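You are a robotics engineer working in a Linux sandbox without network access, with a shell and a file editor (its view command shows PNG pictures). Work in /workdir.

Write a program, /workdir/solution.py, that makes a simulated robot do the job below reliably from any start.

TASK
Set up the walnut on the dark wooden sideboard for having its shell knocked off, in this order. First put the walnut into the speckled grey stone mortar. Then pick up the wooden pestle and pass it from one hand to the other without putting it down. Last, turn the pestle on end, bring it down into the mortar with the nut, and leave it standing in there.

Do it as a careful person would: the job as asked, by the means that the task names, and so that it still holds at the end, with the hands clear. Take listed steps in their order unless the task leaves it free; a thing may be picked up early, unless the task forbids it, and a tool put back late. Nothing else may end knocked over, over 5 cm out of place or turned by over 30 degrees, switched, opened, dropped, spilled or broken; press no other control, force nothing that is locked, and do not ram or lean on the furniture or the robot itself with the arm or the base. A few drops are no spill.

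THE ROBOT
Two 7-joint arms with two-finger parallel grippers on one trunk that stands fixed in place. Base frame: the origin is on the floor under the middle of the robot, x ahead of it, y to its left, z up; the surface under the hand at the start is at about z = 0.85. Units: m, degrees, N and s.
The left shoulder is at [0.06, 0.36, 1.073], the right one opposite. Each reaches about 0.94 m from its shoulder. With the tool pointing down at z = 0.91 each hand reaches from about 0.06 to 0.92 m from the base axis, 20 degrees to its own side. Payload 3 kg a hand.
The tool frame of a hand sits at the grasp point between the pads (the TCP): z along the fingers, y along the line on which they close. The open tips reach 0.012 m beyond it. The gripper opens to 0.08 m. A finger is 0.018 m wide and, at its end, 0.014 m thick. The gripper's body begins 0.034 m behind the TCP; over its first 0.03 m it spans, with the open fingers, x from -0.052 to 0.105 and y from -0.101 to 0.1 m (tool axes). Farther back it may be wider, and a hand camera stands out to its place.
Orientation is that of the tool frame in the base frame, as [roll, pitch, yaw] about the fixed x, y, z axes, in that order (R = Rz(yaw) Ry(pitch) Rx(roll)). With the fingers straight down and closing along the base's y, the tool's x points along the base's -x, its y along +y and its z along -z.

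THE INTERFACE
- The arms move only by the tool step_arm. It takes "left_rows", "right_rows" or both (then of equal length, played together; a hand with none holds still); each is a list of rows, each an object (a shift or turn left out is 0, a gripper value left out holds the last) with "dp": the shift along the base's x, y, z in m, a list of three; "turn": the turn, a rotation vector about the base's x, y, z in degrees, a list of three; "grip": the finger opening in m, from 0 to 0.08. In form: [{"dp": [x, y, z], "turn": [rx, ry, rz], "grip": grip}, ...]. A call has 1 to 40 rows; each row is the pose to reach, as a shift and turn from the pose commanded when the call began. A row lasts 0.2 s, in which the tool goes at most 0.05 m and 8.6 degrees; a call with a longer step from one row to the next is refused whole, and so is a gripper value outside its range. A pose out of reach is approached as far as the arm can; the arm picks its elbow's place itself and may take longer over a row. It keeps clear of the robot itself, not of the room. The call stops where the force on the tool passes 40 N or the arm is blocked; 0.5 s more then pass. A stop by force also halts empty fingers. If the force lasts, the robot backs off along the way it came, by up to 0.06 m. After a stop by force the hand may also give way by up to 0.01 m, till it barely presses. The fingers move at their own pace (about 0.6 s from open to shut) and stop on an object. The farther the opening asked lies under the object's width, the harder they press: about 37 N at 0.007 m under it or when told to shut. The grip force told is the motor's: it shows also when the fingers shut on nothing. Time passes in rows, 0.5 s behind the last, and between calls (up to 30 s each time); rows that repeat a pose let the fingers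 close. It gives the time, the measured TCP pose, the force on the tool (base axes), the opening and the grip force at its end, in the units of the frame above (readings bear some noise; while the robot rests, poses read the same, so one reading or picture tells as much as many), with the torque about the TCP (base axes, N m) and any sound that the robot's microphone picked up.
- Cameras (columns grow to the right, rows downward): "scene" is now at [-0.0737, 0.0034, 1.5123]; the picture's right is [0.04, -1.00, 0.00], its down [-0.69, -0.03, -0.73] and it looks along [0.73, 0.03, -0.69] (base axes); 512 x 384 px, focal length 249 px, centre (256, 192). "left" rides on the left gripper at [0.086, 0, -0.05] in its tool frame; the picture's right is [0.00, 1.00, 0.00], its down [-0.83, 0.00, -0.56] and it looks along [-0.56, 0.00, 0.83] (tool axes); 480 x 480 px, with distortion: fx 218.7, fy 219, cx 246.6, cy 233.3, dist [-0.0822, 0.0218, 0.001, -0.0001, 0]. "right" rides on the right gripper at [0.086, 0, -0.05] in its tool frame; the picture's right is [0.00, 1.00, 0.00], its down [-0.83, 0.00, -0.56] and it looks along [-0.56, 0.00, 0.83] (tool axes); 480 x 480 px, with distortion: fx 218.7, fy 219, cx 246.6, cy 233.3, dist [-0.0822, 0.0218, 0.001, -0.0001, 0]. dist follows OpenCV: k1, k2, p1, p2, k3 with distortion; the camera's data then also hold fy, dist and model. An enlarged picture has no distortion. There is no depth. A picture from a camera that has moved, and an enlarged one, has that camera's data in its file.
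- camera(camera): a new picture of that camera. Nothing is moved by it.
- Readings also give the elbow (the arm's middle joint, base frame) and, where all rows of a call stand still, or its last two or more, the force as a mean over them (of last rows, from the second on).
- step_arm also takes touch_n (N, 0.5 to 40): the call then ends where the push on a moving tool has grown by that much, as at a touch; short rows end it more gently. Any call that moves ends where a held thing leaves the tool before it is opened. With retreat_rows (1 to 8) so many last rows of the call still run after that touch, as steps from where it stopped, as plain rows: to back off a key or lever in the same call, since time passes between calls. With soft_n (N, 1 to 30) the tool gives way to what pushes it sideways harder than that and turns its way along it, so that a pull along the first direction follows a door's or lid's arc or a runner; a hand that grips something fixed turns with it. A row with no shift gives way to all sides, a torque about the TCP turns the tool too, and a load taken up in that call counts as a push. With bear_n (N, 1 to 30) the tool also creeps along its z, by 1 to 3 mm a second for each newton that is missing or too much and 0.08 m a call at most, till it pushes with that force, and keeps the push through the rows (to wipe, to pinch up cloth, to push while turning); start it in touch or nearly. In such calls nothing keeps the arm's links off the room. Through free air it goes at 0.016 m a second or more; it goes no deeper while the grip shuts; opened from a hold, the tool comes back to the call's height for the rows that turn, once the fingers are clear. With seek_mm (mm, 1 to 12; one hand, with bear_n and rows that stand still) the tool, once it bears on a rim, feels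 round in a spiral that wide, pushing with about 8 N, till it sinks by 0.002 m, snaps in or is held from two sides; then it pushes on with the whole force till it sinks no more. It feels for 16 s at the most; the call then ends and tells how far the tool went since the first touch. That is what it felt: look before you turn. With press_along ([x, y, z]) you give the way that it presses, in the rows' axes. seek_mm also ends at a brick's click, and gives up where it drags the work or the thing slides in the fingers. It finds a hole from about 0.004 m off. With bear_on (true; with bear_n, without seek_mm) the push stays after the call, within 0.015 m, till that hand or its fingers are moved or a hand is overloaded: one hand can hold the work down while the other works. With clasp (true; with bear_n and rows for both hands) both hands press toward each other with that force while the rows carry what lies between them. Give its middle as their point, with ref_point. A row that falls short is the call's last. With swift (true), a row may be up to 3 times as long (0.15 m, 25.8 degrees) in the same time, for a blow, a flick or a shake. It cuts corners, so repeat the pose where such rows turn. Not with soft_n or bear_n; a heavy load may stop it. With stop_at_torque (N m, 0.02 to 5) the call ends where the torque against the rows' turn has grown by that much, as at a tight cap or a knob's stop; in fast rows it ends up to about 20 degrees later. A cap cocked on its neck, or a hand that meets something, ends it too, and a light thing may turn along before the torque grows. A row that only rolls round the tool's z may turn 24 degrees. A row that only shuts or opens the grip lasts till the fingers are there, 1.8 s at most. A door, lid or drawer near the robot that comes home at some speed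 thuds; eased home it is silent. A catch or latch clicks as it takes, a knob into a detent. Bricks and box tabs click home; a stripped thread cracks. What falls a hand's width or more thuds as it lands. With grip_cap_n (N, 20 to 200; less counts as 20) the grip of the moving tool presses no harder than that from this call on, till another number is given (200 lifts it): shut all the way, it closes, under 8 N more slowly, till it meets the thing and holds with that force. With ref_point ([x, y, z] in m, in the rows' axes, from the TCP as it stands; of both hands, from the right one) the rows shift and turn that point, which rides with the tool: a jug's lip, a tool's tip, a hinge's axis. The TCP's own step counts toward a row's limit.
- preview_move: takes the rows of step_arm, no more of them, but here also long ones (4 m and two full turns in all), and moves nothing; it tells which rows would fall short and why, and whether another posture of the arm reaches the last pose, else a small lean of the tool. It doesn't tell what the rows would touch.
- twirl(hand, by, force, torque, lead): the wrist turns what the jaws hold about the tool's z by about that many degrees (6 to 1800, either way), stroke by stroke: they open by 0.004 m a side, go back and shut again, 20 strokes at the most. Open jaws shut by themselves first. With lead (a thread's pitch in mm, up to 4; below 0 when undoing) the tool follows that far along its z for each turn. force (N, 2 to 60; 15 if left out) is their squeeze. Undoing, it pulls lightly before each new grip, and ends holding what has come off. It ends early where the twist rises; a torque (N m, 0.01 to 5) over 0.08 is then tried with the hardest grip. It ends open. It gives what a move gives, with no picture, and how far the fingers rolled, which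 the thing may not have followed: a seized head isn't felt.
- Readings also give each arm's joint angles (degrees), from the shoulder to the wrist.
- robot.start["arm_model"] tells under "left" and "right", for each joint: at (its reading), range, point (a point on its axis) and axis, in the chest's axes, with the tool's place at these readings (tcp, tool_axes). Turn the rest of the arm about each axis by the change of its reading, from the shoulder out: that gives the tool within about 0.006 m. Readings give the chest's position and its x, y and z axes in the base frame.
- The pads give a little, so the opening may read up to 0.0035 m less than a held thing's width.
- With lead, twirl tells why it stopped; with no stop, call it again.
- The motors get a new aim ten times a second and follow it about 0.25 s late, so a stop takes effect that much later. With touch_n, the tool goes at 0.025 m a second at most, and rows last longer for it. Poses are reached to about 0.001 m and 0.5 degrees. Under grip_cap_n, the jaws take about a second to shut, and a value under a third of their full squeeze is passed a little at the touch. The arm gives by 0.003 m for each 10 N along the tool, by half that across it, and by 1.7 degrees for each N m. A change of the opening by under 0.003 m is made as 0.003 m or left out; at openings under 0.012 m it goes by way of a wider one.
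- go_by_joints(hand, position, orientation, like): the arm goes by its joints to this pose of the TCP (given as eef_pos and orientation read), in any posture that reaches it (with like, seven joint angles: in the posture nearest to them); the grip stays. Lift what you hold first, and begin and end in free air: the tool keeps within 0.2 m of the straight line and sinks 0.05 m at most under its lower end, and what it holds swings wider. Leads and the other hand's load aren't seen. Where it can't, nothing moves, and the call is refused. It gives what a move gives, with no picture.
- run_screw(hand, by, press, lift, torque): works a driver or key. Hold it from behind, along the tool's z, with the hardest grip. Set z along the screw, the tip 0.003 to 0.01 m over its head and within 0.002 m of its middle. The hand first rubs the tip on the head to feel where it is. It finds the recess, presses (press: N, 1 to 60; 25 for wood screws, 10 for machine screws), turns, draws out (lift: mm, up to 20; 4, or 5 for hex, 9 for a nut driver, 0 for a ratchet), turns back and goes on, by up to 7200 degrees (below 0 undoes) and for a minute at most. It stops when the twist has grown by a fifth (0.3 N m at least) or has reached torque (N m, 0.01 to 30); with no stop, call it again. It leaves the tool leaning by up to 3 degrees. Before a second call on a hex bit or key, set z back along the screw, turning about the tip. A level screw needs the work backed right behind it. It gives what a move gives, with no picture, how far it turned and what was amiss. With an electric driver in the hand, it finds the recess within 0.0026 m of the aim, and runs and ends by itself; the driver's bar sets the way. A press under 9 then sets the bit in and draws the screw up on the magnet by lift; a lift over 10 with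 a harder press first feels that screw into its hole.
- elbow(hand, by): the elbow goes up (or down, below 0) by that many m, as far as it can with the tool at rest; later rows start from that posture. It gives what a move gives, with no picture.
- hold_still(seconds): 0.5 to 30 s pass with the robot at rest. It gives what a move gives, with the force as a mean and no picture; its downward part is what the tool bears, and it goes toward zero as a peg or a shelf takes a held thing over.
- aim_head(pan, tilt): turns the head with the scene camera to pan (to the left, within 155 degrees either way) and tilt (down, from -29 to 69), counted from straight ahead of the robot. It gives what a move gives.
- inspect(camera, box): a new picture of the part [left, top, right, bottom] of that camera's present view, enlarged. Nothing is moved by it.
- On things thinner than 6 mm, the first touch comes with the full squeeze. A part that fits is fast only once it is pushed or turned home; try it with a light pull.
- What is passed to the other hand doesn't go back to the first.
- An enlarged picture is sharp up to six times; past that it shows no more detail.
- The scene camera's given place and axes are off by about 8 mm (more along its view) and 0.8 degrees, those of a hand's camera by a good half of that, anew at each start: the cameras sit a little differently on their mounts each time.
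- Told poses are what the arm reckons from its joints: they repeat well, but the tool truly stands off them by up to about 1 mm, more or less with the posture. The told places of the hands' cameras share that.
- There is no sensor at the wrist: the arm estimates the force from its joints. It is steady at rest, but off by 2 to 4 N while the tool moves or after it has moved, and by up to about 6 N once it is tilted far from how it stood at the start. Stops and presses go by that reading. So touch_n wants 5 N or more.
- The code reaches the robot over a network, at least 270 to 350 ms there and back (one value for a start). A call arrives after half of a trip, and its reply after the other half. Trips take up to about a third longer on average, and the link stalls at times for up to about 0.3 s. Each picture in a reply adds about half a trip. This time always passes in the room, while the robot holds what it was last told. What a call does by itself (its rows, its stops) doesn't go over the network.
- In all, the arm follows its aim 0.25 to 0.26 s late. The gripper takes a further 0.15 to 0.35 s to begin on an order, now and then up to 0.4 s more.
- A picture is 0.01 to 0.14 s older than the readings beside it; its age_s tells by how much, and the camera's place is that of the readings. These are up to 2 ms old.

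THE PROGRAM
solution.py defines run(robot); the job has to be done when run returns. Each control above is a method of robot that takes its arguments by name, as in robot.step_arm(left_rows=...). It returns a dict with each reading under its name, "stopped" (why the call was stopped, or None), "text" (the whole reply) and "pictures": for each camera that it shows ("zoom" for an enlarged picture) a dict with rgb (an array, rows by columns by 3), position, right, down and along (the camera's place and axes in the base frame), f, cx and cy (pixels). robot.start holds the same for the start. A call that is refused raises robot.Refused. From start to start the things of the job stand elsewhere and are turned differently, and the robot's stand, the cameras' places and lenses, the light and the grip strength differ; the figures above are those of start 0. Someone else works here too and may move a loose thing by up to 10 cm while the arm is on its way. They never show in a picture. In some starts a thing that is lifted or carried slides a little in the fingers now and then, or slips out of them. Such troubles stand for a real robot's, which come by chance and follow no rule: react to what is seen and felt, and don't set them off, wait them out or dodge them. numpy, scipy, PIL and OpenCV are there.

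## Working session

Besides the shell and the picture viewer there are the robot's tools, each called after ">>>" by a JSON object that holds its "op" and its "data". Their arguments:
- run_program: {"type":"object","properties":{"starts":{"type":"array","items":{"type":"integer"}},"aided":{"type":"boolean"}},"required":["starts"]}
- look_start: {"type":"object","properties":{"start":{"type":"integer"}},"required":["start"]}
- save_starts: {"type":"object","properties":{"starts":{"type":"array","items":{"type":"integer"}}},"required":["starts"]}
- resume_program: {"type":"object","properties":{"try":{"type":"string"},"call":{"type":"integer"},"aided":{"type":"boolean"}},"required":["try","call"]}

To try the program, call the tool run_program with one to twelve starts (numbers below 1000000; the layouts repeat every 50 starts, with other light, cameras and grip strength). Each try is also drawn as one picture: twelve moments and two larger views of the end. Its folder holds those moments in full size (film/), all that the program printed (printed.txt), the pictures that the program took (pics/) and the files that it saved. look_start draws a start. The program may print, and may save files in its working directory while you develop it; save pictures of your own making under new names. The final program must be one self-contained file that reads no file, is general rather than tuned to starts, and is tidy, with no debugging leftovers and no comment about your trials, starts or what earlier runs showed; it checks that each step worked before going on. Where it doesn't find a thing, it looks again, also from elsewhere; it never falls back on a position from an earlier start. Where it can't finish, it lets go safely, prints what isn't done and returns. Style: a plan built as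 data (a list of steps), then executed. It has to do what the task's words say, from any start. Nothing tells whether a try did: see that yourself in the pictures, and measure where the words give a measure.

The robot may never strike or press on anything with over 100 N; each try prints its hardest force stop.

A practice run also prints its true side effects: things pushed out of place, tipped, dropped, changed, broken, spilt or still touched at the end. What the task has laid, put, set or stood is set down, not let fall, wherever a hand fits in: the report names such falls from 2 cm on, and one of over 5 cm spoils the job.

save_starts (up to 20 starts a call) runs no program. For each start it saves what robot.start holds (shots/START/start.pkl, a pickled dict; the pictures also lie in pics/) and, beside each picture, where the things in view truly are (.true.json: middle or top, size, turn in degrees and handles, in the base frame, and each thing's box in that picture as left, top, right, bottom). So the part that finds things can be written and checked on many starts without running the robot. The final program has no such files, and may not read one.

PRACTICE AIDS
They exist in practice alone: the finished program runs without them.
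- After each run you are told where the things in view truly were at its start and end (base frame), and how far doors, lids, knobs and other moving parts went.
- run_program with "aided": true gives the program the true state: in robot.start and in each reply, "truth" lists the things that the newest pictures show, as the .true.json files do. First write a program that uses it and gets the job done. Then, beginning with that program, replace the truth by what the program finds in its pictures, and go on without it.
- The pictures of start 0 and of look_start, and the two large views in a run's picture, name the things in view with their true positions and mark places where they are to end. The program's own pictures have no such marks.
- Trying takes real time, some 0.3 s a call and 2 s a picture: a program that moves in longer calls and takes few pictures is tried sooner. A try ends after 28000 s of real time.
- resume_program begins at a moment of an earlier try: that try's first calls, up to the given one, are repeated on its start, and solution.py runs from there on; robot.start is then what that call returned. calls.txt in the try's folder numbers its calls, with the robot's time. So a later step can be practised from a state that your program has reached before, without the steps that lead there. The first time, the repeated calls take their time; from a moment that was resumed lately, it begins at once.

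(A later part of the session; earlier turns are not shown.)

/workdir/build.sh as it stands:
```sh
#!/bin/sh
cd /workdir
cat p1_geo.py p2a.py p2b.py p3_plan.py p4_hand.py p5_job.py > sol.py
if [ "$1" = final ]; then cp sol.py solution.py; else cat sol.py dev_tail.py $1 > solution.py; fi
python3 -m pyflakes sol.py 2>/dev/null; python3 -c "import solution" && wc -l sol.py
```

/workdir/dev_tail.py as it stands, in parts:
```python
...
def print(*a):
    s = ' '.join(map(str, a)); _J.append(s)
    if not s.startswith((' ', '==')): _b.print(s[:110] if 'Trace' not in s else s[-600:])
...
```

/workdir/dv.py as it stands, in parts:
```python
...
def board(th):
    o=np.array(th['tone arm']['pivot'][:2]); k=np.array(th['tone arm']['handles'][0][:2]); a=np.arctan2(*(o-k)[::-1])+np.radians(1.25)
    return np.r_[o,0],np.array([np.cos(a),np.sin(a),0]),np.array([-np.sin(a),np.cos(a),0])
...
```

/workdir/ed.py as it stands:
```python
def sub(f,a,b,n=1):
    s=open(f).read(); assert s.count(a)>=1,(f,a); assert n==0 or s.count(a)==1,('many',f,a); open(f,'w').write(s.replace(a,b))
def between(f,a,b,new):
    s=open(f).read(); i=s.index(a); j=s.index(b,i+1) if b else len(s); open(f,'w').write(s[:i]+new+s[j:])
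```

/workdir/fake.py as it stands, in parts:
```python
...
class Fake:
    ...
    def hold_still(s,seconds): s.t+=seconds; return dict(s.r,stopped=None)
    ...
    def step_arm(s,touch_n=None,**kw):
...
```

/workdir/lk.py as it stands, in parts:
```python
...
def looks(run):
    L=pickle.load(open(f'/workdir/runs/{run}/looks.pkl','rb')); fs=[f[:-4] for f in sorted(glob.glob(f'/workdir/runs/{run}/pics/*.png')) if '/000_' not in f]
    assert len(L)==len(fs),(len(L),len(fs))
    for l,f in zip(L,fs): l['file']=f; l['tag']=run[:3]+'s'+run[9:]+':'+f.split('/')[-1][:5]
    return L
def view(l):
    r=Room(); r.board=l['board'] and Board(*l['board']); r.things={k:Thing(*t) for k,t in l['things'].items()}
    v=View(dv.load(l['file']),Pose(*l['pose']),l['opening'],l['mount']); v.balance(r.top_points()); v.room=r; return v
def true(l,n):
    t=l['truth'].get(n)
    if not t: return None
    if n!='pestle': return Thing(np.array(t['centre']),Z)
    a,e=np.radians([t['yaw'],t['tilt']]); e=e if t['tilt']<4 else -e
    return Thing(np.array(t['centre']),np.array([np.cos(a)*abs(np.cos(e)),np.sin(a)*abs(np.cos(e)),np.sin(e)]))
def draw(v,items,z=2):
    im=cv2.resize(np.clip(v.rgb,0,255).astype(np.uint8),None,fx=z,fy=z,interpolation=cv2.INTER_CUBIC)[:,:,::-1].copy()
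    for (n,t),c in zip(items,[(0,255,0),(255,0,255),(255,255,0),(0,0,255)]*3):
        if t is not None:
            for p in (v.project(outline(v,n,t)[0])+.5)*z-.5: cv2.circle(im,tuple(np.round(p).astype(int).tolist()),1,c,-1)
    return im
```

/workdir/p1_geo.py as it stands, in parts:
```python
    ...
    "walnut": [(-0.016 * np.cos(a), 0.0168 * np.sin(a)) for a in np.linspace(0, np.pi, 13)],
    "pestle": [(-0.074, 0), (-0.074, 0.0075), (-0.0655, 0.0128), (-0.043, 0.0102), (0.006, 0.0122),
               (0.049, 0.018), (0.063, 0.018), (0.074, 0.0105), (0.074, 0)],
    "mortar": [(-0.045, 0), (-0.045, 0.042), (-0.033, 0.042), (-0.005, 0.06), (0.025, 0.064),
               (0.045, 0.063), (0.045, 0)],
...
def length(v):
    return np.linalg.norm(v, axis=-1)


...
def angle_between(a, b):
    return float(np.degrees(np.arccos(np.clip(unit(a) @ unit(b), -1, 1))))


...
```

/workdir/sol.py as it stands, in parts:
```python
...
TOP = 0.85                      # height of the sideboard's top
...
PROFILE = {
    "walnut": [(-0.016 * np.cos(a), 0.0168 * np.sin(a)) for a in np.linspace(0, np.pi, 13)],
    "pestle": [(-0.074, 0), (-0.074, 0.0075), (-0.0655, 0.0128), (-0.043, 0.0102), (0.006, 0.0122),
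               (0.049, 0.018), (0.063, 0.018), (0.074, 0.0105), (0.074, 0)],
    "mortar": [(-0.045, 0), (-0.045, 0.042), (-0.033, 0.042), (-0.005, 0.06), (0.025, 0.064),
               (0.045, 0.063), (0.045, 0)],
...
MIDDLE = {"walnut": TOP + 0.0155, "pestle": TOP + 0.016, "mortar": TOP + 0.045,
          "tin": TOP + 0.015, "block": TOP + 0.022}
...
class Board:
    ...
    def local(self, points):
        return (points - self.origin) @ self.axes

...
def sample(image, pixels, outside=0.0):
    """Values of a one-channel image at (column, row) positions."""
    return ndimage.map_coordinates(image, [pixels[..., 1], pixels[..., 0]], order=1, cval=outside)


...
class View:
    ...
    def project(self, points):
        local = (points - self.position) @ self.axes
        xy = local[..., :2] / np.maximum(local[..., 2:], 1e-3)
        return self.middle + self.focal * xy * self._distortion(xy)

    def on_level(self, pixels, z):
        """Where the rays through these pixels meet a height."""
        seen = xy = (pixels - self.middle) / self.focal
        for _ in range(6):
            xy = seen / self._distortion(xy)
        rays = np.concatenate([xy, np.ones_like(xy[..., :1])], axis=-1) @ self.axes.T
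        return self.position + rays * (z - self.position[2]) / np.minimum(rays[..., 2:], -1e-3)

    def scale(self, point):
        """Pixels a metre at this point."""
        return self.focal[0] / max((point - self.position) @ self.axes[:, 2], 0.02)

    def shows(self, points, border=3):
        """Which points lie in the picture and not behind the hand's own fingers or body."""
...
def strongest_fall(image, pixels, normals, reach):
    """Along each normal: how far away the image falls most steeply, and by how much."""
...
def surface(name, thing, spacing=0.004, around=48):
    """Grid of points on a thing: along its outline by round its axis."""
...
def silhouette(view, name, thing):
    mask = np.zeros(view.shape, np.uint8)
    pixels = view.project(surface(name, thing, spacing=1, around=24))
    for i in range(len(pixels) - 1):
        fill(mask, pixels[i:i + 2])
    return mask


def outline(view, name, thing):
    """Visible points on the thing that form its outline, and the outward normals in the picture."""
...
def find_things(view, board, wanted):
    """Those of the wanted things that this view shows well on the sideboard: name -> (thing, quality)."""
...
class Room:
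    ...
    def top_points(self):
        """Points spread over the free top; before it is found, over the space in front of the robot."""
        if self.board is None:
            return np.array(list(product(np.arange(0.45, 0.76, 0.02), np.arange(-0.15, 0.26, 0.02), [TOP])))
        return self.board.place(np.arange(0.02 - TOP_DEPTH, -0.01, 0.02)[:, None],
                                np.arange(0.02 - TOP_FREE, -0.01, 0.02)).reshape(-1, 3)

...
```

```bash
cd /workdir && cat > e1.py <<'E'
import numpy as np
MODE='pos'
def run(robot):
    r=robot.start
    def show(tag,r):
        w=[t for t in r.get('truth') or [] if t['name']=='walnut']
        print(tag,'t%.2f'%r.get('t',0),r.get('left_eef_pos'),r.get('left_opening'),r.get('left_gripper_force'),w and (w[0]['centre'],w[0]['tilt']),(r.get('stopped') or '')[:40])
    def mv(dp,n,**k):
        r=robot.step_arm(left_rows=[{'dp':(np.array(dp)*(i+1)/n).tolist()} for i in range(n)],**k); show('mv',r); return r
    if MODE=='pos':
        for g in (0.038,0.0345,0.031):
            r=robot.step_arm(left_rows=[{'grip':g}]); show('g',r)
    mv([-.037,.033,.116],10)
    for i in range(6):
        r=mv([0.003,.03,0.015*(i<3)],6)
        if r['stopped']: break
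    for i in range(3): show('h',robot.hold_still(seconds=.5))
E
cp e1.py solution.py
```

```text
(no output)
```

>>> {"op": "resume_program", "data": {"try": "010_start9", "call": 16, "aided": true}}

```text
start 9: the program ran to its end; ended at 63 s after 11 calls; force stops 0; side effects: none; picture: runs/011_start9/film.png
truly, at the start (base frame, m): walnut middle [0.665, -0.289, 0.865], turned 112.0 degrees; mortar middle [0.808, 0.128, 0.895], turned 86.0 degrees; boxwood pestle middle [0.653, 0.119, 0.866], turned -149.0 degrees; tone arm middle [0.615, 0.383, 0.969], turned to 0.0 degrees (shut 0.0, open 48.0); record player knob middle [0.432, 0.406, 0.896], turned to 0.0 degrees (shut 0.0, open 90.0); record platter middle [0.626, 0.586, 0.945], turned to -0.0 degrees (shut 0.0, open 360.0); beeswax tin middle [0.404, -0.114, 0.865], turned -95.0 degrees; record player middle [0.623, 0.541, 0.904], turned -95.0 degrees; felt polishing block middle [0.385, -0.232, 0.872], turned -95.0 degrees; record player plug middle [0.892, 0.259, 0.97], turned -95.0 degrees; record player cord middle [0.859, 0.33, 0.87]
truly, at the end (base frame, m): walnut middle [0.672, -0.098, 0.866], turned 77.0 degrees; mortar middle [0.808, 0.128, 0.895], turned 86.0 degrees; boxwood pestle middle [0.653, 0.119, 0.866], turned -149.0 degrees; mortar top [0.808, 0.128, 0.874], turned 86.0 degrees; beeswax tin middle [0.404, -0.114, 0.865], turned -95.0 degrees; right sideboard drawer middle [0.56, -0.127, 0.722], slid to 0.0 (shut 0.0, open 0.316); felt polishing block middle [0.385, -0.232, 0.872], turned -95.0 degrees; record player plug middle [0.892, 0.259, 0.97], turned -95.0 degrees
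truly, parts that move: tone arm turns from 0 (shut) to 48 (open) degrees: 0 at the start, 0 to 0 on the way, 0 at the end; record player knob turns from 0 (shut) to 90 (open) degrees: 0 at the start, 0 to 0 on the way, 0 at the end; record platter turns from 0 (shut) to 360 (open) degrees: -0 at the start, -0 to -0 on the way, -0 at the end; right sideboard drawer slides from 0 (shut) to 316 (open) mm: 0 at the start, 0 to 0 on the way, 0 at the end
g t45.00 [0.7101, -0.2413, 0.8694] 0.038 0.1 ([0.712, -0.243, 0.865], 0) 
g t46.50 [0.7101, -0.2413, 0.8695] 0.0338 0.0 ([0.712, -0.243, 0.865], 0) 
g t48.00 [0.7101, -0.2413, 0.8695] 0.0327 2.9 ([0.711, -0.244, 0.866], 0) 
mv t51.00 [0.6736, -0.208, 0.9848] 0.0327 3.4 ([0.675, -0.21, 0.981], 0) 
mv t53.10 [0.6762, -0.1779, 1.0003] 0.0327 3.3 ([0.677, -0.18, 0.996], 0) 
mv t55.10 [0.6799, -0.1482, 1.0151] 0.0327 3.4 ([0.681, -0.15, 1.011], 0) 
mv t57.20 [0.6825, -0.1183, 1.0303] 0.0327 3.6 ([0.684, -0.121, 1.026], 0) 
mv t58.60 [0.6842, -0.102, 1.0306] 0.0312 0.2 ([0.69, -0.096, 0.87], 63) stopped in row 4 (left hand): the held t
h t60.00 [0.6841, -0.1022, 1.0306] 0.0312 0.0 ([0.672, -0.098, 0.866], 53) 
h t61.40 [0.6841, -0.1022, 1.0306] 0.0312 0.1 ([0.672, -0.098, 0.866], 53) 
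h t62.80 [0.6841, -0.1022, 1.0306] 0.0312 0.0 ([0.672, -0.098, 0.866], 53)
```

```bash
cd /workdir && python3 - <<'E'
from ed import *
between('e1.py',"    if MODE=='pos'","    mv([-.037","""    r=robot.step_arm(left_rows=[{'grip':0}]); show('g',r); w=r['left_opening']
    for d in (0.004,0.0,0.0035,0.0005,0.006,0.001,0.006,0.002):
        r=robot.step_arm(left_rows=[{'grip':w-d}]); print(d,r['left_opening'],r['left_gripper_force'])
""")
sub('e1.py',"for i in range(3): show","for i in range(2): show")
sub('e1.py',"for i in range(6):","for i in range(9):")
sub('e1.py',"show('mv',r); return r","r['stopped'] and show('mv',r); return r")
E
cp e1.py solution.py
```

```text
(no output)
```

>>> {"op": "resume_program", "data": {"try": "010_start9", "call": 16, "aided": true}}

```text
start 9: the program ran to its end; ended at 78 s after 21 calls; force stops 0; side effects: walnut is still touched; picture: runs/012_start9/film.png
truly, at the start (base frame, m): walnut middle [0.665, -0.289, 0.865], turned 112.0 degrees; mortar middle [0.808, 0.128, 0.895], turned 86.0 degrees; boxwood pestle middle [0.653, 0.119, 0.866], turned -149.0 degrees; tone arm middle [0.615, 0.383, 0.969], turned to 0.0 degrees (shut 0.0, open 48.0); record player knob middle [0.432, 0.406, 0.896], turned to 0.0 degrees (shut 0.0, open 90.0); record platter middle [0.626, 0.586, 0.945], turned to -0.0 degrees (shut 0.0, open 360.0); beeswax tin middle [0.404, -0.114, 0.865], turned -95.0 degrees; record player middle [0.623, 0.541, 0.904], turned -95.0 degrees; felt polishing block middle [0.385, -0.232, 0.872], turned -95.0 degrees; record player plug middle [0.892, 0.259, 0.97], turned -95.0 degrees; record player cord middle [0.859, 0.33, 0.87]
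truly, at the end (base frame, m): walnut middle [0.702, 0.059, 1.027], turned 113.0 degrees; mortar middle [0.808, 0.128, 0.895], turned 86.0 degrees; boxwood pestle middle [0.653, 0.119, 0.866], turned -149.0 degrees; mortar top [0.808, 0.128, 0.874], turned 86.0 degrees; tone arm middle [0.615, 0.383, 0.969], turned to 0.0 degrees (shut 0.0, open 48.0); record player cord middle [0.859, 0.33, 0.87]; middle sideboard drawer middle [0.589, 0.233, 0.722], slid to 0.0 (shut 0.0, open 0.316); beeswax tin middle [0.404, -0.114, 0.865], turned -95.0 degrees; right sideboard drawer middle [0.56, -0.127, 0.722], slid to 0.0 (shut 0.0, open 0.316); felt polishing block middle [0.385, -0.232, 0.872], turned -95.0 degrees
truly, parts that move: tone arm turns from 0 (shut) to 48 (open) degrees: 0 at the start, 0 to 0 on the way, 0 at the end; record player knob turns from 0 (shut) to 90 (open) degrees: 0 at the start, 0 to 0 on the way, 0 at the end; record platter turns from 0 (shut) to 360 (open) degrees: -0 at the start, -0 to -0 on the way, -0 at the end; right sideboard drawer slides from 0 (shut) to 316 (open) mm: 0 at the start, 0 to 0 on the way, 0 at the end; middle sideboard drawer slides from 0 (shut) to 316 (open) mm: 0 at the start, 0 to 0 on the way, 0 at the end
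g t45.50 [0.7101, -0.2404, 0.869] 0.0319 21.3 ([0.711, -0.243, 0.866], 0) 
0.004 0.0319 21.4
0.0 0.0319 20.8
0.0035 0.0319 20.9
0.0005 0.0319 20.9
0.006 0.0319 21.3
0.001 0.0319 20.7
0.006 0.0319 21.5
0.002 0.0319 21.5
h t76.80 [0.7, 0.0618, 1.0301] 0.0319 20.5 ([0.702, 0.059, 1.027], 0) 
h t78.10 [0.7, 0.0618, 1.0301] 0.0319 21.1 ([0.702, 0.059, 1.027], 0)
```

```bash
cd /workdir && python3 - <<'E'
from ed import *
between('e1.py',"    r=robot.step_arm(left_rows=[{'grip':0}])","    mv([-.037","""    r=robot.step_arm(left_rows=[{'grip':0.029}]); show('g',r)
""")
E
cp e1.py solution.py
```

```text
(no output)
```

>>> {"op": "resume_program", "data": {"try": "010_start9", "call": 16, "aided": true}}

```text
start 9: the program ran to its end; ended at 71 s after 13 calls; force stops 0; side effects: walnut was dropped, not set down; walnut was let fall 11 cm into its place; picture: runs/013_start9/film.png
truly, at the start (base frame, m): walnut middle [0.665, -0.289, 0.865], turned 112.0 degrees; mortar middle [0.808, 0.128, 0.895], turned 86.0 degrees; boxwood pestle middle [0.653, 0.119, 0.866], turned -149.0 degrees; tone arm middle [0.615, 0.383, 0.969], turned to 0.0 degrees (shut 0.0, open 48.0); record player knob middle [0.432, 0.406, 0.896], turned to 0.0 degrees (shut 0.0, open 90.0); record platter middle [0.626, 0.586, 0.945], turned to -0.0 degrees (shut 0.0, open 360.0); beeswax tin middle [0.404, -0.114, 0.865], turned -95.0 degrees; record player middle [0.623, 0.541, 0.904], turned -95.0 degrees; felt polishing block middle [0.385, -0.232, 0.872], turned -95.0 degrees; record player plug middle [0.892, 0.259, 0.97], turned -95.0 degrees; record player cord middle [0.859, 0.33, 0.87]
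truly, at the end (base frame, m): walnut middle [0.701, -0.074, 0.866], turned 179.0 degrees; mortar middle [0.808, 0.128, 0.895], turned 86.0 degrees; boxwood pestle middle [0.653, 0.119, 0.866], turned -149.0 degrees; mortar top [0.808, 0.128, 0.874], turned 86.0 degrees; tone arm middle [0.615, 0.383, 0.969], turned to 0.0 degrees (shut 0.0, open 48.0); record player cord middle [0.859, 0.33, 0.87]; middle sideboard drawer middle [0.589, 0.233, 0.722], slid to 0.0 (shut 0.0, open 0.316); beeswax tin middle [0.404, -0.114, 0.865], turned -95.0 degrees; right sideboard drawer middle [0.56, -0.127, 0.722], slid to 0.0 (shut 0.0, open 0.316); felt polishing block middle [0.385, -0.232, 0.872], turned -95.0 degrees
truly, parts that move: tone arm turns from 0 (shut) to 48 (open) degrees: 0 at the start, 0 to 0 on the way, 0 at the end; record player knob turns from 0 (shut) to 90 (open) degrees: 0 at the start, 0 to 0 on the way, 0 at the end; record platter turns from 0 (shut) to 360 (open) degrees: -0 at the start, -0 to -0 on the way, -0 at the end; right sideboard drawer slides from 0 (shut) to 316 (open) mm: 0 at the start, 0 to 0 on the way, 0 at the end; middle sideboard drawer slides from 0 (shut) to 316 (open) mm: 0 at the start, 0 to 0 on the way, 0 at the end
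g t45.80 [0.7102, -0.24, 0.8694] 0.0319 20.9 ([0.711, -0.243, 0.866], 0) 
mv t49.10 [0.6736, -0.2077, 0.9849] 0.0289 0.1 ([0.717, -0.136, 0.868], 90) stopped in row 10 (left hand): the held 
h t69.10 [0.7007, 0.0621, 1.0297] 0.0289 0.0 ([0.701, -0.074, 0.866], 127) 
h t70.40 [0.7007, 0.062, 1.0297] 0.0289 0.0 ([0.701, -0.074, 0.866], 127)
```

```bash
cd /workdir
./build.sh; grep -B2 -m1 "Setback at 'stand" runs/010_start{2,4,5}/log.txt | grep look; ls runs/010_start2/pics | head -60 | tr '\n' ' '; grep -h "n1 " runs/010_start*/log.txt | grep -v "o[56]0\|o59\|o49" | cut -c1-50 | awk '{print $8}' | tr '\n' ' '
```

```text
1312 sol.py
runs/010_start2/log.txt-  46 look left
runs/010_start4/log.txt-  49 look left
runs/010_start5/log.txt-  44 look left
000_left.json 000_left.png 000_right.json 000_right.png 000_scene.json 000_scene.png 002_left.json 002_left.png 004_right.json 004_right.png 008_left.json 008_left.png 011_left.json 011_left.png 018_left.json 018_left.png 020_left.json 020_left.png 026_left.json 026_left.png 032_right.json 032_right.png 035_right.json 035_right.png 040_right.json 040_right.png 044_right.json 044_right.png 045_left.json 045_left.png 048_right.json 048_right.png 049_left.json 049_left.png 060_left.json 060_left.png 067_right.json 067_right.png 072_left.json 072_left.png 077_right.json 077_right.png 083_left.json 083_left.png 088_right.json 088_right.png 093_left.json 093_left.png 098_right.json 098_right.png 103_left.json 103_left.png 108_right.json 108_right.png 113_left.json 113_left.png 118_right.json 118_right.png 123_left.json 123_left.png 869] o38.9 o36.4 o20.9 869] o37.8 o36.6 1009] o35.7 o20.4 o24.3 869] o39.6 o36.4 o20.9 870] o37.7 o36.5 o36.5 o20.8 o24.5 869] 
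```

```bash
cd /workdir && cat > t1.py <<'E'
from lk import *
ims=[]
for run,n in (('010_start2',46),('010_start4',49),('010_start5',44),('010_start6',65),('010_start7',14),('010_start9',27)):
    l=[l for l in looks(run) if l['n']==n][0]; v=view(l)
    im=draw(v,[('mortar',true(l,'mortar'))],1); cv2.putText(im,l['tag'],(5,470),0,.6,(0,0,255),2); ims.append(im)
cv2.imwrite('v/a.jpg',np.vstack([np.hstack(ims[:3]),np.hstack(ims[3:])]))
E
python3 t1.py
```

```text
(no output)
```

View /workdir/v/a.jpg

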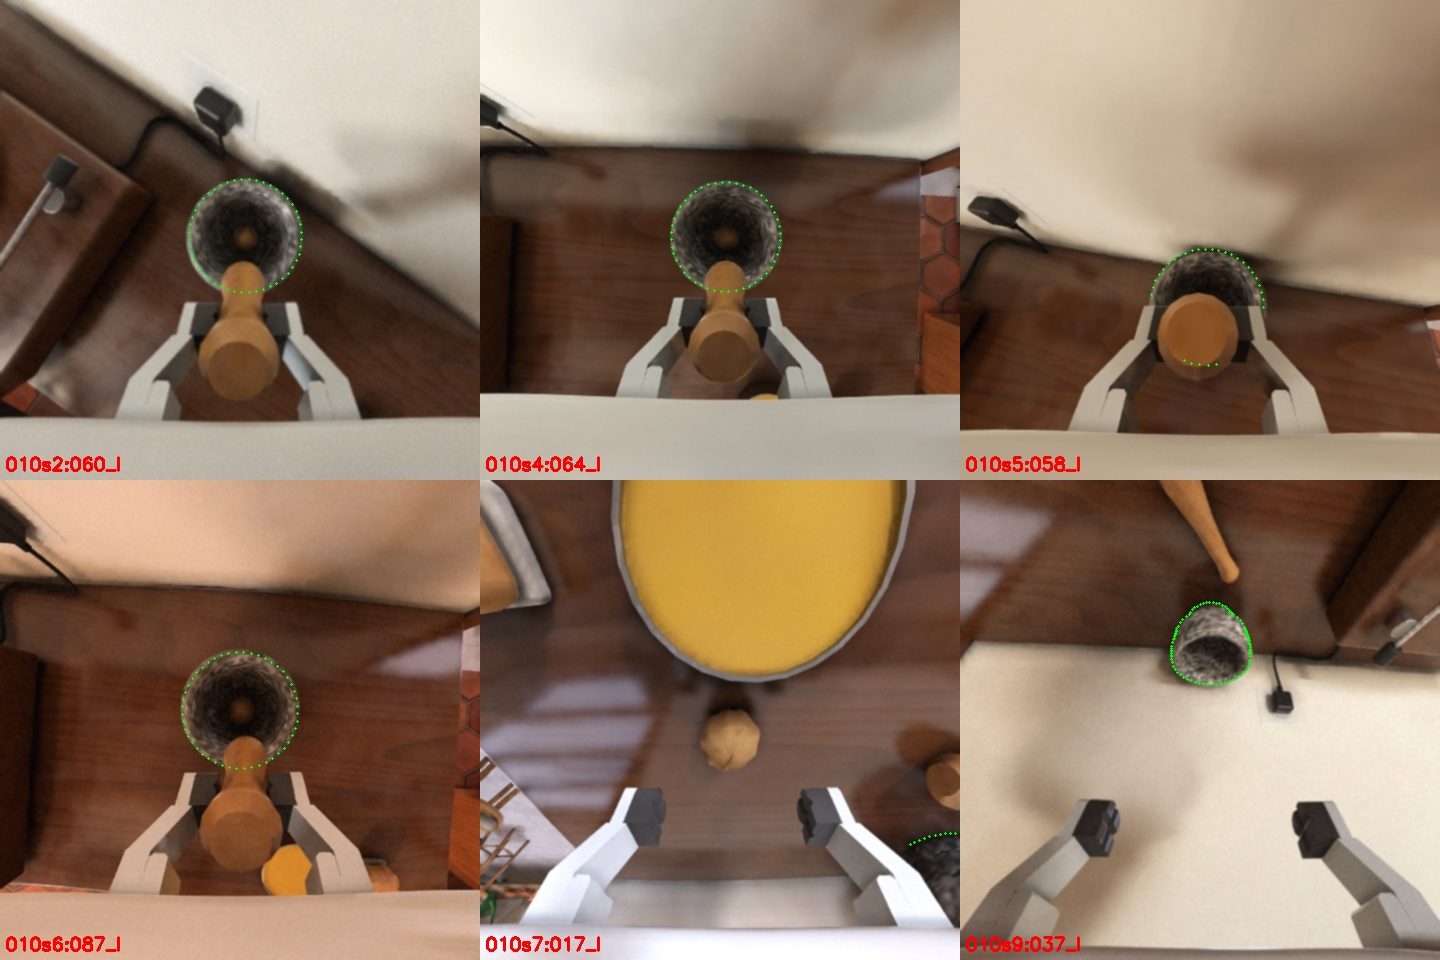

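```bash
cd /workdir && cat dv.py && cat > t1.py <<'E'
from lk import *
rows=[]
for run,n in (('010_start2',46),('010_start4',49),('010_start5',44),('010_start6',65),('010_start9',24),('010_start2',17)):
    l=min(looks(run),key=lambda l:abs(l['n']-n)); v=view(l); L=np.log(v.rgb)
    pts=v.room.top_points(); px=v.project(pts[v.shows(pts)]).astype(int); w=np.median(L[px[:,1],px[:,0]],0); L=L-w; print(np.exp(w))
    c=v.project(true(l,'mortar').centre+.03*Z); r=.12*v.scale(true(l,'mortar').centre+.03*Z)
    def crop(im): return cv2.resize(cv2.getRectSubPix(np.clip(im,0,255).astype(np.uint8),(int(2*r),int(2*r)),tuple(c)),(210,210))
    g=lambda f:np.repeat(f[...,None],3,2)
    sh=L[...,1]; sp=np.abs(cv2.GaussianBlur(sh,(0,0),1)-cv2.GaussianBlur(sh,(0,0),3))
    rows.append(np.vstack([crop(v.rgb[...,::-1]),crop(g(60-400*(L[...,0]-L[...,1]))),crop(g(60-280*(L[...,0]-L[...,2]))),crop(g(3000*sp))]))
cv2.imwrite('v/a.jpg',np.hstack(rows))
E
python3 t1.py
```

```text
import json,numpy as np,cv2
def load(p):
    d=json.load(open(p+'.json')); d={k:(np.array(v) if isinstance(v,list) else v) for k,v in d.items()}
    d['rgb']=cv2.imread(p+'.png')[:,:,::-1].copy(); return d
def proj(pic,P):
    d=np.array(P,float)-pic['position']; z=d@pic['along']; x=d@pic['right']/z; y=d@pic['down']/z
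    k=pic.get('dist',np.zeros(5)); r2=x*x+y*y; g=1+k[0]*r2+k[1]*r2*r2
    return np.stack([pic['cx']+pic['f']*x*g, pic['cy']+pic.get('fy',pic['f'])*y*g],-1)
def rect(pic,o,a,b,n,res):
    i,j=np.mgrid[0:n[1],0:n[0]]; P=np.array(o)+((j-n[0]/2)*res)[...,None]*np.array(a)+((i-n[1]/2)*res)[...,None]*np.array(b)
    uv=proj(pic,P).astype(np.float32); return cv2.remap(pic['rgb'],uv[...,0],uv[...,1],cv2.INTER_LINEAR)
def truth(s):
    th={}
    for c in ['scene','left','right']:
        for t in json.load(open(f'/workdir/shots/{s}/pics/000_{c}.true.json'))['things']: th.setdefault(t['name'],t)
    return th
def board(th):
    o=np.array(th['tone arm']['pivot'][:2]); k=np.array(th['tone arm']['handles'][0][:2]); a=np.arctan2(*(o-k)[::-1])+np.radians(1.25)
    return np.r_[o,0],np.array([np.cos(a),np.sin(a),0]),np.array([-np.sin(a),np.cos(a),0])
import pickle
def start(s): return pickle.load(open(f'/workdir/shots/{s}/start.pkl','rb'))
[69.9 45.  32.3]
[78.3 49.8 34. ]
[81.6 49.4 31.3]
[92.  50.6 32.3]
[99.8 64.1 44.3]
[67.8 43.7 32.9]
```

View /workdir/v/a.jpg

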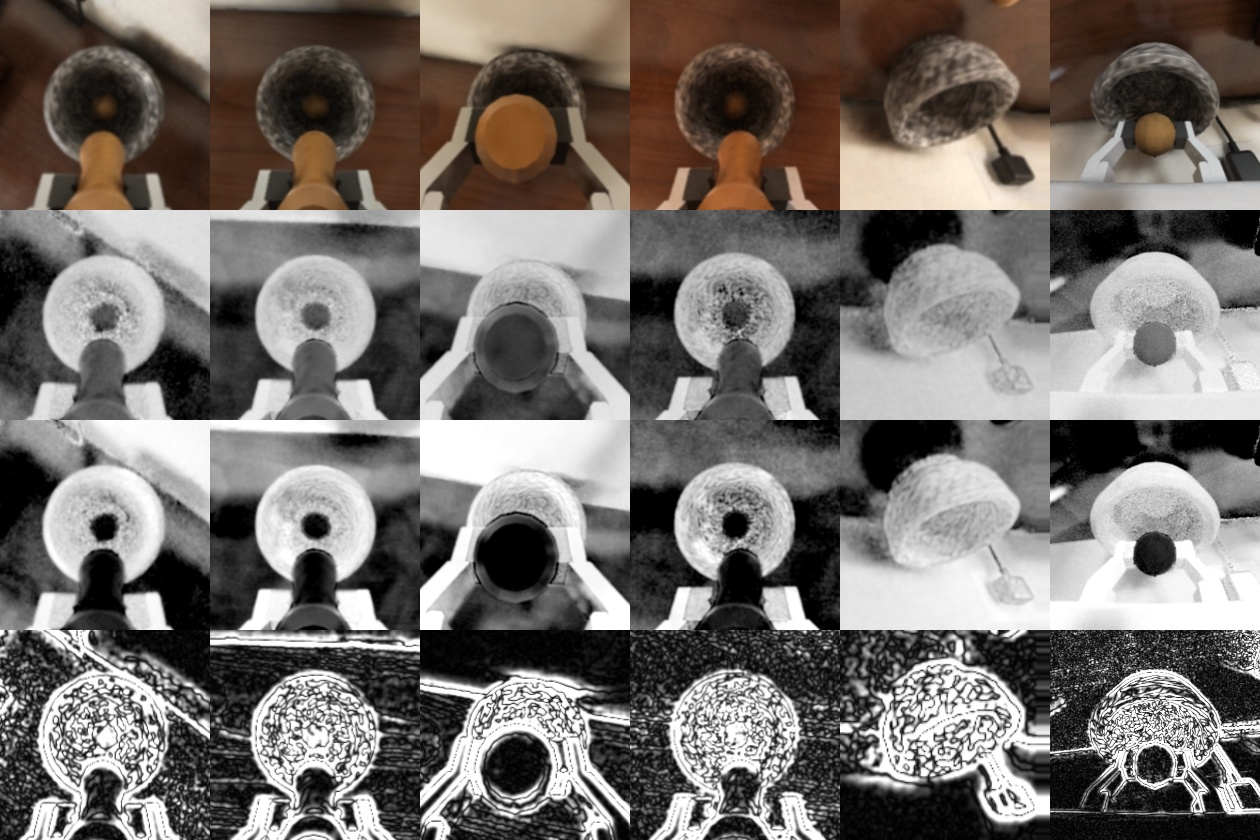

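```bash
cd /workdir && cat >> lk.py <<'E'
def all_looks(pat='0*'):
    out=[]
    for d in sorted(glob.glob(f'/workdir/runs/{pat}/looks.pkl')):
        seen=[]
        try: L=looks(d.split('/')[-2])
        except AssertionError: continue
        for l in L:
            key=np.r_[l['pose'][0]*20,l['pose'][1].ravel()*3,l['side']=='left',l['opening']*50,*[np.array(t['centre'])*20 for n,t in sorted(l['truth'].items()) if n in('walnut','pestle','mortar')]]
            if l['truth'] and not any(len(k)==len(key) and np.abs(k-key).max()<.3 for k in seen): seen.append(key); out.append(l)
            l['board']=l['board'] or next((m['board'] for m in L if m['board']),None)
    return out
E
cat > t_prof.py <<'E'
from lk import *
import sys,sol
name=sys.argv[1]
if name=='mortar': PROFILE['mortar']=[(-.045,0)]+[(z,np.interp(z,*zip(*PROFILE['mortar'][1:-1]))) for z in (-.045,-.035,-.025,-.015,-.005,.005,.015,.025,.035,.041,.045)]+[(.045,0)]
D=[]
for l in all_looks():
    t=true(l,name)
    if t is None or l['load']==name or l['other'][2]==name or abs(t.centre[2]-MIDDLE[name])>.003: continue
    v=view(l)
    if v.scale(t.centre)>(550 if name=='mortar' else 900): 
        img=np.log(v.rgb[...,2]/v.rgb[...,0]) if name=='mortar' else np.log(v.tan+.15)
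        del v.rgb,v.bright,v.grey,v.tan,v.yellow; D.append((v,img,t))
print(len(D))
for it in range(4 if name=='mortar' else 1):
    S,M=[],[]
    for v,img,t in D:
        p,n=outline(v,name,t); k=v.room.board.local(v.on_level(v.project(p),TOP))[:,0]<-.015; p,n=p[k],n[k]
        if len(p)<20: continue
        m,f=strongest_fall(img,v.project(p),n,.006*v.scale(t.centre)); sc=np.array([v.scale(q) for q in p]); k=f>.15
        S+=list(((p-t.centre)@t.axis)[k]); M+=list((m/sc)[k])
    S,M=np.array(S),np.array(M); P=np.array(PROFILE[name][1:-1]); near=np.abs(S[:,None]-P[:,0]).argmin(1)
    d=np.array([np.median(M[near==i]) if (near==i).sum()>10 else 0 for i in range(len(P))])
    print(np.c_[P*1000,d*1000,np.bincount(near,minlength=len(P))].T)
    P[:,1]+=d; PROFILE[name]=[PROFILE[name][0]]+list(map(tuple,P))+[PROFILE[name][-1]]
E
python3 t_prof.py mortar | tail -9; python3 t_prof.py pestle; python3 t_prof.py walnut
```

```text
 [583.   96.  119.   90.  367.  220.  180.  201.  193.  178.  850. ]]
[[-45.  -35.  -25.  -15.   -5.    5.   15.   25.   35.   41.   45. ]
 [ 41.1  44.5  48.2  54.2  60.8  63.   63.6  64.3  64.9  65.5  65.4]
 [ -0.1   0.1   0.2  -0.   -0.    0.   -0.1  -0.3  -0.1  -0.2   0. ]
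 [575.   98.  129.   90.  281.  261.  166.  187.  185.  172.  909. ]]
[[-45.  -35.  -25.  -15.   -5.    5.   15.   25.   35.   41.   45. ]
 [ 41.   44.6  48.4  54.2  60.7  63.   63.5  64.1  64.8  65.3  65.4]
 [ -0.    0.2   0.1  -0.   -0.    0.1  -0.1  -0.1  -0.   -0.1  -0. ]
 [570.   92.  133.   93.  277.  282.  179.  185.  166.  124.  941. ]]
57
[[-74.  -65.5 -43.    6.   49.   63.   74. ]
 [  7.5  12.8  10.2  12.2  18.   18.   10.5]
 [  1.5   0.6   0.1   0.3   1.    1.1   0.3]
 [245.  435.  474.  587.  389.  366.  449. ]]
24
[[-15.5 -13.9 -11.3  -8.   -4.1  -0.    4.1   8.   11.3  13.9  15.5]
 [  4.3   8.4  11.9  14.5  16.2  16.8  16.2  14.5  11.9   8.4   4.3]
 [  0.   -2.9  -0.3   0.3   0.5   0.8   0.9   0.8   0.8   1.4   2. ]
 [  0.   14.   35.  114.  228.  285.  226.  213.  108.   30.   17. ]]
```

```bash
cd /workdir && python3 - <<'E'
from ed import *
between('p1_geo.py','    "mortar": [(-0.045, 0)','    "tin"','''    "mortar": [(-0.045, 0), (-0.045, 0.041), (-0.025, 0.0484), (-0.002, 0.0625), (0.045, 0.065), (0.045, 0)],
''')
sub('p1_geo.py','(-0.074, 0.0075)','(-0.074, 0.0085)')
E
./build.sh; cat > t_vis.py <<'E'
from lk import *
import sys,time,sol
def vis(v,l,n):
    t=true(l,n); P=surface(n,t,1,12).reshape(-1,3); s=v.shows(P)
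    for m in l['truth']:
        if m!=n and length(true(l,m).centre-v.position)<length(t.centre-v.position):
            s&=sample(silhouette(v,m,true(l,m)).astype(float),v.project(P))<.5
    return s.mean()
R={n:[] for n in PROFILE}; t0=time.time(); L=all_looks(sys.argv[1] if len(sys.argv)>1 else '0*')
for l in L:
    v=view(l); names=[n for n in PROFILE if n not in (l['load'],l['other'][2])]
    F=find_things(v,v.room.board,names)
    for n in names:
        t=true(l,n)
        if t is None: continue
        on=abs(t.centre[2]-MIDDLE[n])<.004; w=vis(v,l,n) if on else 0; f=F.get(n)
        e=f and length(f[0].centre-t.centre)*1000+(n=='pestle')*angle_between(f[0].axis,t.axis)
        R[n].append((l['tag'],w,e,f and f[1],v.scale(t.centre)))
print(len(L),'looks',round((time.time()-t0)/len(L),2))
for n,r in R.items():
    good=[x for x in r if x[2] is not None and x[2]<20]; near=[x[2] for x in good if x[4]>800] or [0]
    print(n,'good',len(good),'near err med/max',np.median(near).round(1),np.max(near).round(1),'q pct',np.percentile([x[3] for x in good],[0,5,25,50])*100)
    if n in('tin','block'): print('  false',len([x for x in r if x[2] and x[2]>=20]),'miss',len([x for x in r if x[2] is None and x[1]>.97])); continue
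    print('  rough',[f'{x[0]} e{x[2]:.0f} q{x[3]:.2f} v{x[1]:.1f}' for x in good if x[2]>(4 if x[4]>800 else 9)][:8])
    print('  false',[f'{x[0]} e{x[2]:.0f} q{x[3]:.2f} v{x[1]:.1f}' for x in r if x[2] and x[2]>=20][:14])
    m=[f'{x[0]} v{x[1]:.1f}' for x in r if x[2] is None and x[1]>(.5 if n=='mortar' else .97)]; print('  miss',len(m),m[:12])
E
python3 t_vis.py
```

```text
1311 sol.py
130 looks 0.5
walnut good 35 near err med/max 1.0 6.4 q pct [71.4 74.6 88.4 90.5]
  rough ['010s2:011_l e6 q0.81 v1.0', '010s4:002_l e13 q0.90 v1.0']
  false ['008s0:059_r e241 q0.65 v0.0', '009s22:015_l e120 q0.68 v0.0', '009s22:017_l e88 q0.74 v0.0', '010s2:049_l e355 q0.65 v0.0', '010s4:037_r e352 q0.82 v0.0', '010s4:045_r e352 q0.80 v0.0', '010s4:135_l e380 q0.61 v0.0', '010s5:026_l e146 q0.81 v0.0', '010s6:050_r e325 q0.61 v0.0', '010s6:066_l e343 q0.62 v0.0', '010s6:100_l e154 q0.72 v0.0', '010s7:017_l e136 q0.86 v1.0', '010s9:037_l e1810 q0.65 v0.0']
  miss 0 []
pestle good 41 near err med/max 1.9 3.6 q pct [71.8 79.4 87.3 92.8]
  rough []
  false ['008s0:019_r e187 q0.71 v0.6', '008s0:021_r e44 q0.73 v0.5', '008s0:028_r e187 q0.73 v0.6', '010s2:011_l e395 q0.73 v0.0', '010s2:020_l e249 q0.62 v0.0', '010s4:121_r e94 q0.61 v0.9', '010s4:124_l e93 q0.95 v1.0', '010s4:127_l e93 q0.94 v0.7', '010s4:135_l e93 q0.95 v1.0']
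  miss 4 ['009s22:015_l v1.0', '009s22:017_l v1.0', '010s4:138_l v1.0', '010s4:141_l v1.0']
mortar good 66 near err med/max 1.2 6.7 q pct [63.6 75.2 86.6 96. ]
  rough ['010s6:002_r e9 q0.98 v1.0', '010s7:015_l e7 q0.77 v0.7']
  false ['010s2:011_l e550 q0.68 v0.0', '010s6:077_l e367 q0.62 v1.0']
  miss 10 ['008s0:047_r v0.7', '010s4:002_l v1.0', '010s4:051_l v1.0', '010s4:054_l v1.0', '010s5:002_l v1.0', '010s6:005_l v1.0', '010s6:073_r v0.5', '010s7:011_l v0.6', '010s9:033_r v1.0', '010s9:071_r v1.0']
tin good 41 near err med/max 1.3 4.3 q pct [60.4 66.5 76.6 82.6]
  false 0 miss 2
block good 25 near err med/max 3.5 12.1 q pct [61.  63.4 71.2 75.3]
  false 8 miss 5
```

```bash
cd /workdir && python3 - <<'E'
from ed import *
sub('lk.py',"e=e if t['tilt']<4 else -e","e=.04 if t['centre'][2]<.869 else e if t['tilt']<4 else -e")
E
cat > sh.py <<'E'
"""sh.py tag... : montage of looks with what find_things sees"""
from lk import *
import sys
def get(tag):
    return [l for l in looks(f'{tag[:3]}_start{tag[4:tag.index(":")]}') if l['tag'].startswith(tag)][0]
def mont(ims,n=4,w=320):
    ims=[cv2.resize(i,(w,w),interpolation=cv2.INTER_AREA) for i in ims]; n=min(n,len(ims)); ims+=[ims[0]*0]*(-len(ims)%n)
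    cv2.imwrite('/workdir/v/a.jpg',np.vstack([np.hstack(ims[i:i+n]) for i in range(0,len(ims),n)]))
if __name__=='__main__':
    ims=[]
    for tag in sys.argv[1:]:
        l=get(tag); l['board']=l['board'] or looks(f'{tag[:3]}_start{tag[4:tag.index(":")]}')[-1]['board']; v=view(l)
        F=find_things(v,v.room.board,[n for n in PROFILE if n not in (l['load'],l['other'][2])],v.room.things) if find_things.__code__.co_argcount>3 else find_things(v,v.room.board,[n for n in PROFILE if n not in (l['load'],l['other'][2])])
        im=draw(v,[(n,f[0]) for n,f in F.items()],1)
        for n,f in F.items(): cv2.putText(im,f'{n[0]}{f[1]:.2f}',tuple(np.clip(v.project(f[0].centre),20,400).astype(int).tolist()),0,.7,(0,255,0),2)
        cv2.putText(im,tag,(5,470),0,.8,(0,0,255),2); ims.append(im)
    mont(ims)
E
python3 -c "
from lk import *
print(looks('010_start4')[-1]['truth']['pestle'])"; python3 sh.py 009s22:017 010s4:037 010s5:026 010s6:100 008s0:019 010s2:011 010s4:002 010s6:077 010s4:051 010s5:002 010s6:005 010s9:033
```

```text
{'name': 'boxwood pestle', 'centre': [0.694, -0.013, 0.948], 'size': [0.148, 0.036, 0.036], 'yaw': 153.0, 'tilt': 90, 'foot_top_z': [0.874, 1.022]}
```

View /workdir/v/a.jpg

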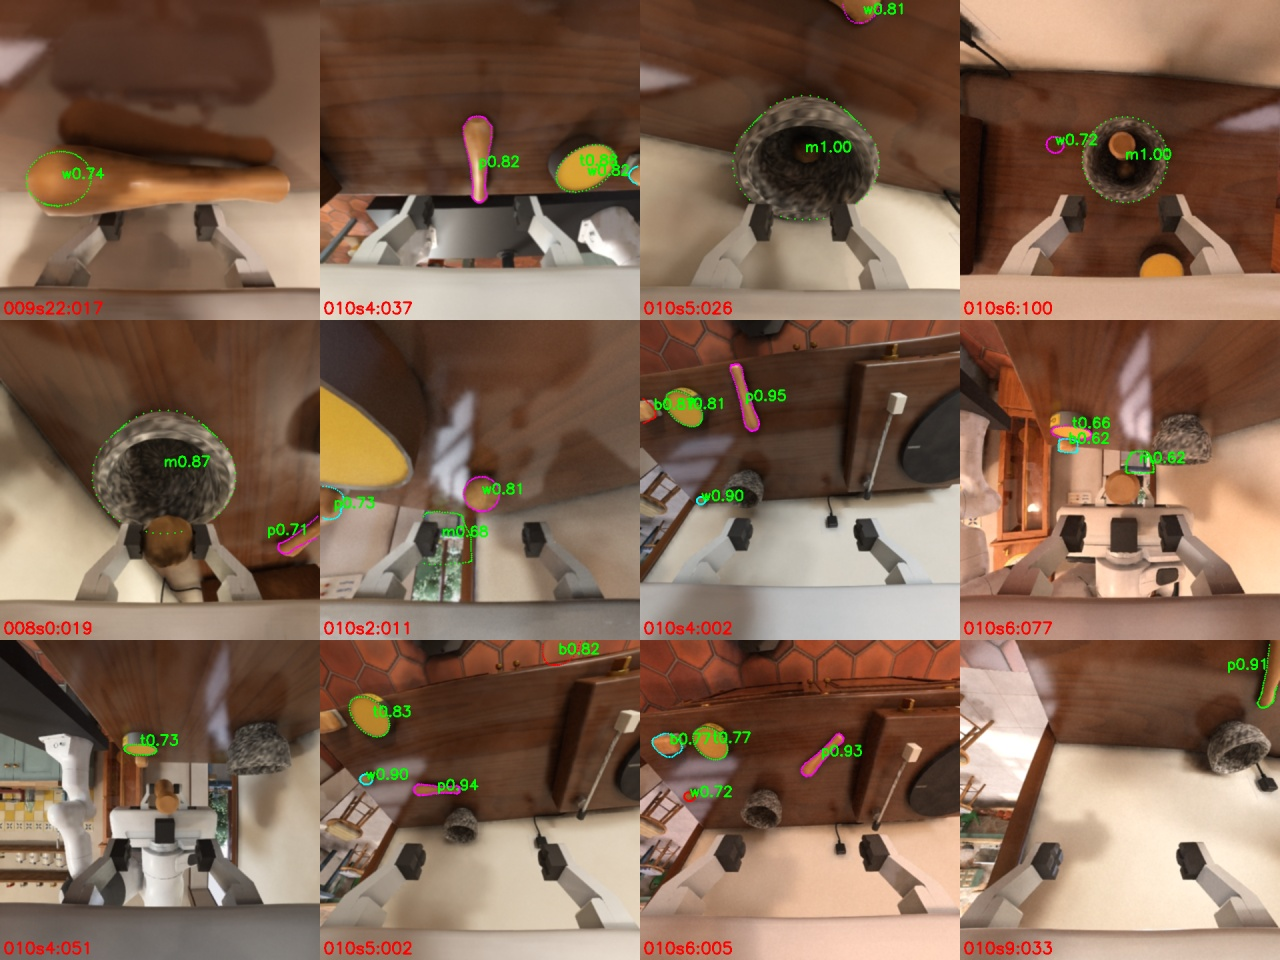

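```bash
cd /workdir && cat > t1.py <<'E'
from lk import *
R=[]
for l in all_looks():
    v=view(l); t=true(l,'mortar')
    P=surface('mortar',t,.01,24).reshape(-1,3); s=v.shows(P)
    if s.mean()<.7: continue
    m=cv2.erode(silhouette(v,'mortar',t),np.ones((7,7),np.uint8))>0
    pts=v.room.top_points(); px=v.project(pts[v.shows(pts)]).astype(int)
    sh=np.log(v.bright).astype(np.float32); row=[v.scale(t.centre)/1000,np.median(v.grey[m])]
    for a,b in((0.01,3),(1,4)):
        d=np.abs(cv2.GaussianBlur(sh,(0,0),a)-cv2.GaussianBlur(sh,(0,0),b)); d=cv2.blur(cv2.medianBlur(d,5),(5,5))
        row+=[np.median(d[m]),np.median(d[px[:,1],px[:,0]])]
    u=np.clip(60*np.log(v.rgb[...,1])-80,0,255).astype(np.uint8); d=cv2.blur(np.abs(u.astype(float)-cv2.medianBlur(u,11)),(5,5))/60
    row+=[np.median(d[m]),np.median(d[px[:,1],px[:,0]]),np.median(v.bright[m])]
    R.append(row)
R=np.array(R)*100
for lo,hi in((0,60),(60,100),(100,400)):
    k=(R[:,0]>lo)&(R[:,0]<=hi); print(k.sum()); print(np.percentile(R[k],[0,50,100],axis=0))
E
python3 t1.py
```

```text
25
[[ 35.4  87.9   9.1   2.1   9.1   2.2   8.6   1.8  94.5]
 [ 41.7 100.   11.3   2.5  11.3   2.8  11.3   2.3 108.6]
 [ 59.4 100.   13.    3.3  13.1   3.7  13.1   3.1 170.8]]
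27
[[ 60.1  34.8   9.    1.6   8.8   1.8   4.3   1.3  64.7]
 [ 77.4  91.9  10.6   2.2   9.9   2.4  10.8   2.1 107.7]
 [ 97.7 100.   13.1   3.9  12.1   4.8  13.2   3.  164.7]]
19
[[102.3  88.1   7.5   1.3   7.8   1.7   5.9   1.1  78. ]
 [127.8 100.    9.1   2.    9.4   2.2   8.7   1.9  89.8]
 [148.  100.   10.    3.2  10.6   3.4  10.7   3.4 132.9]]
```

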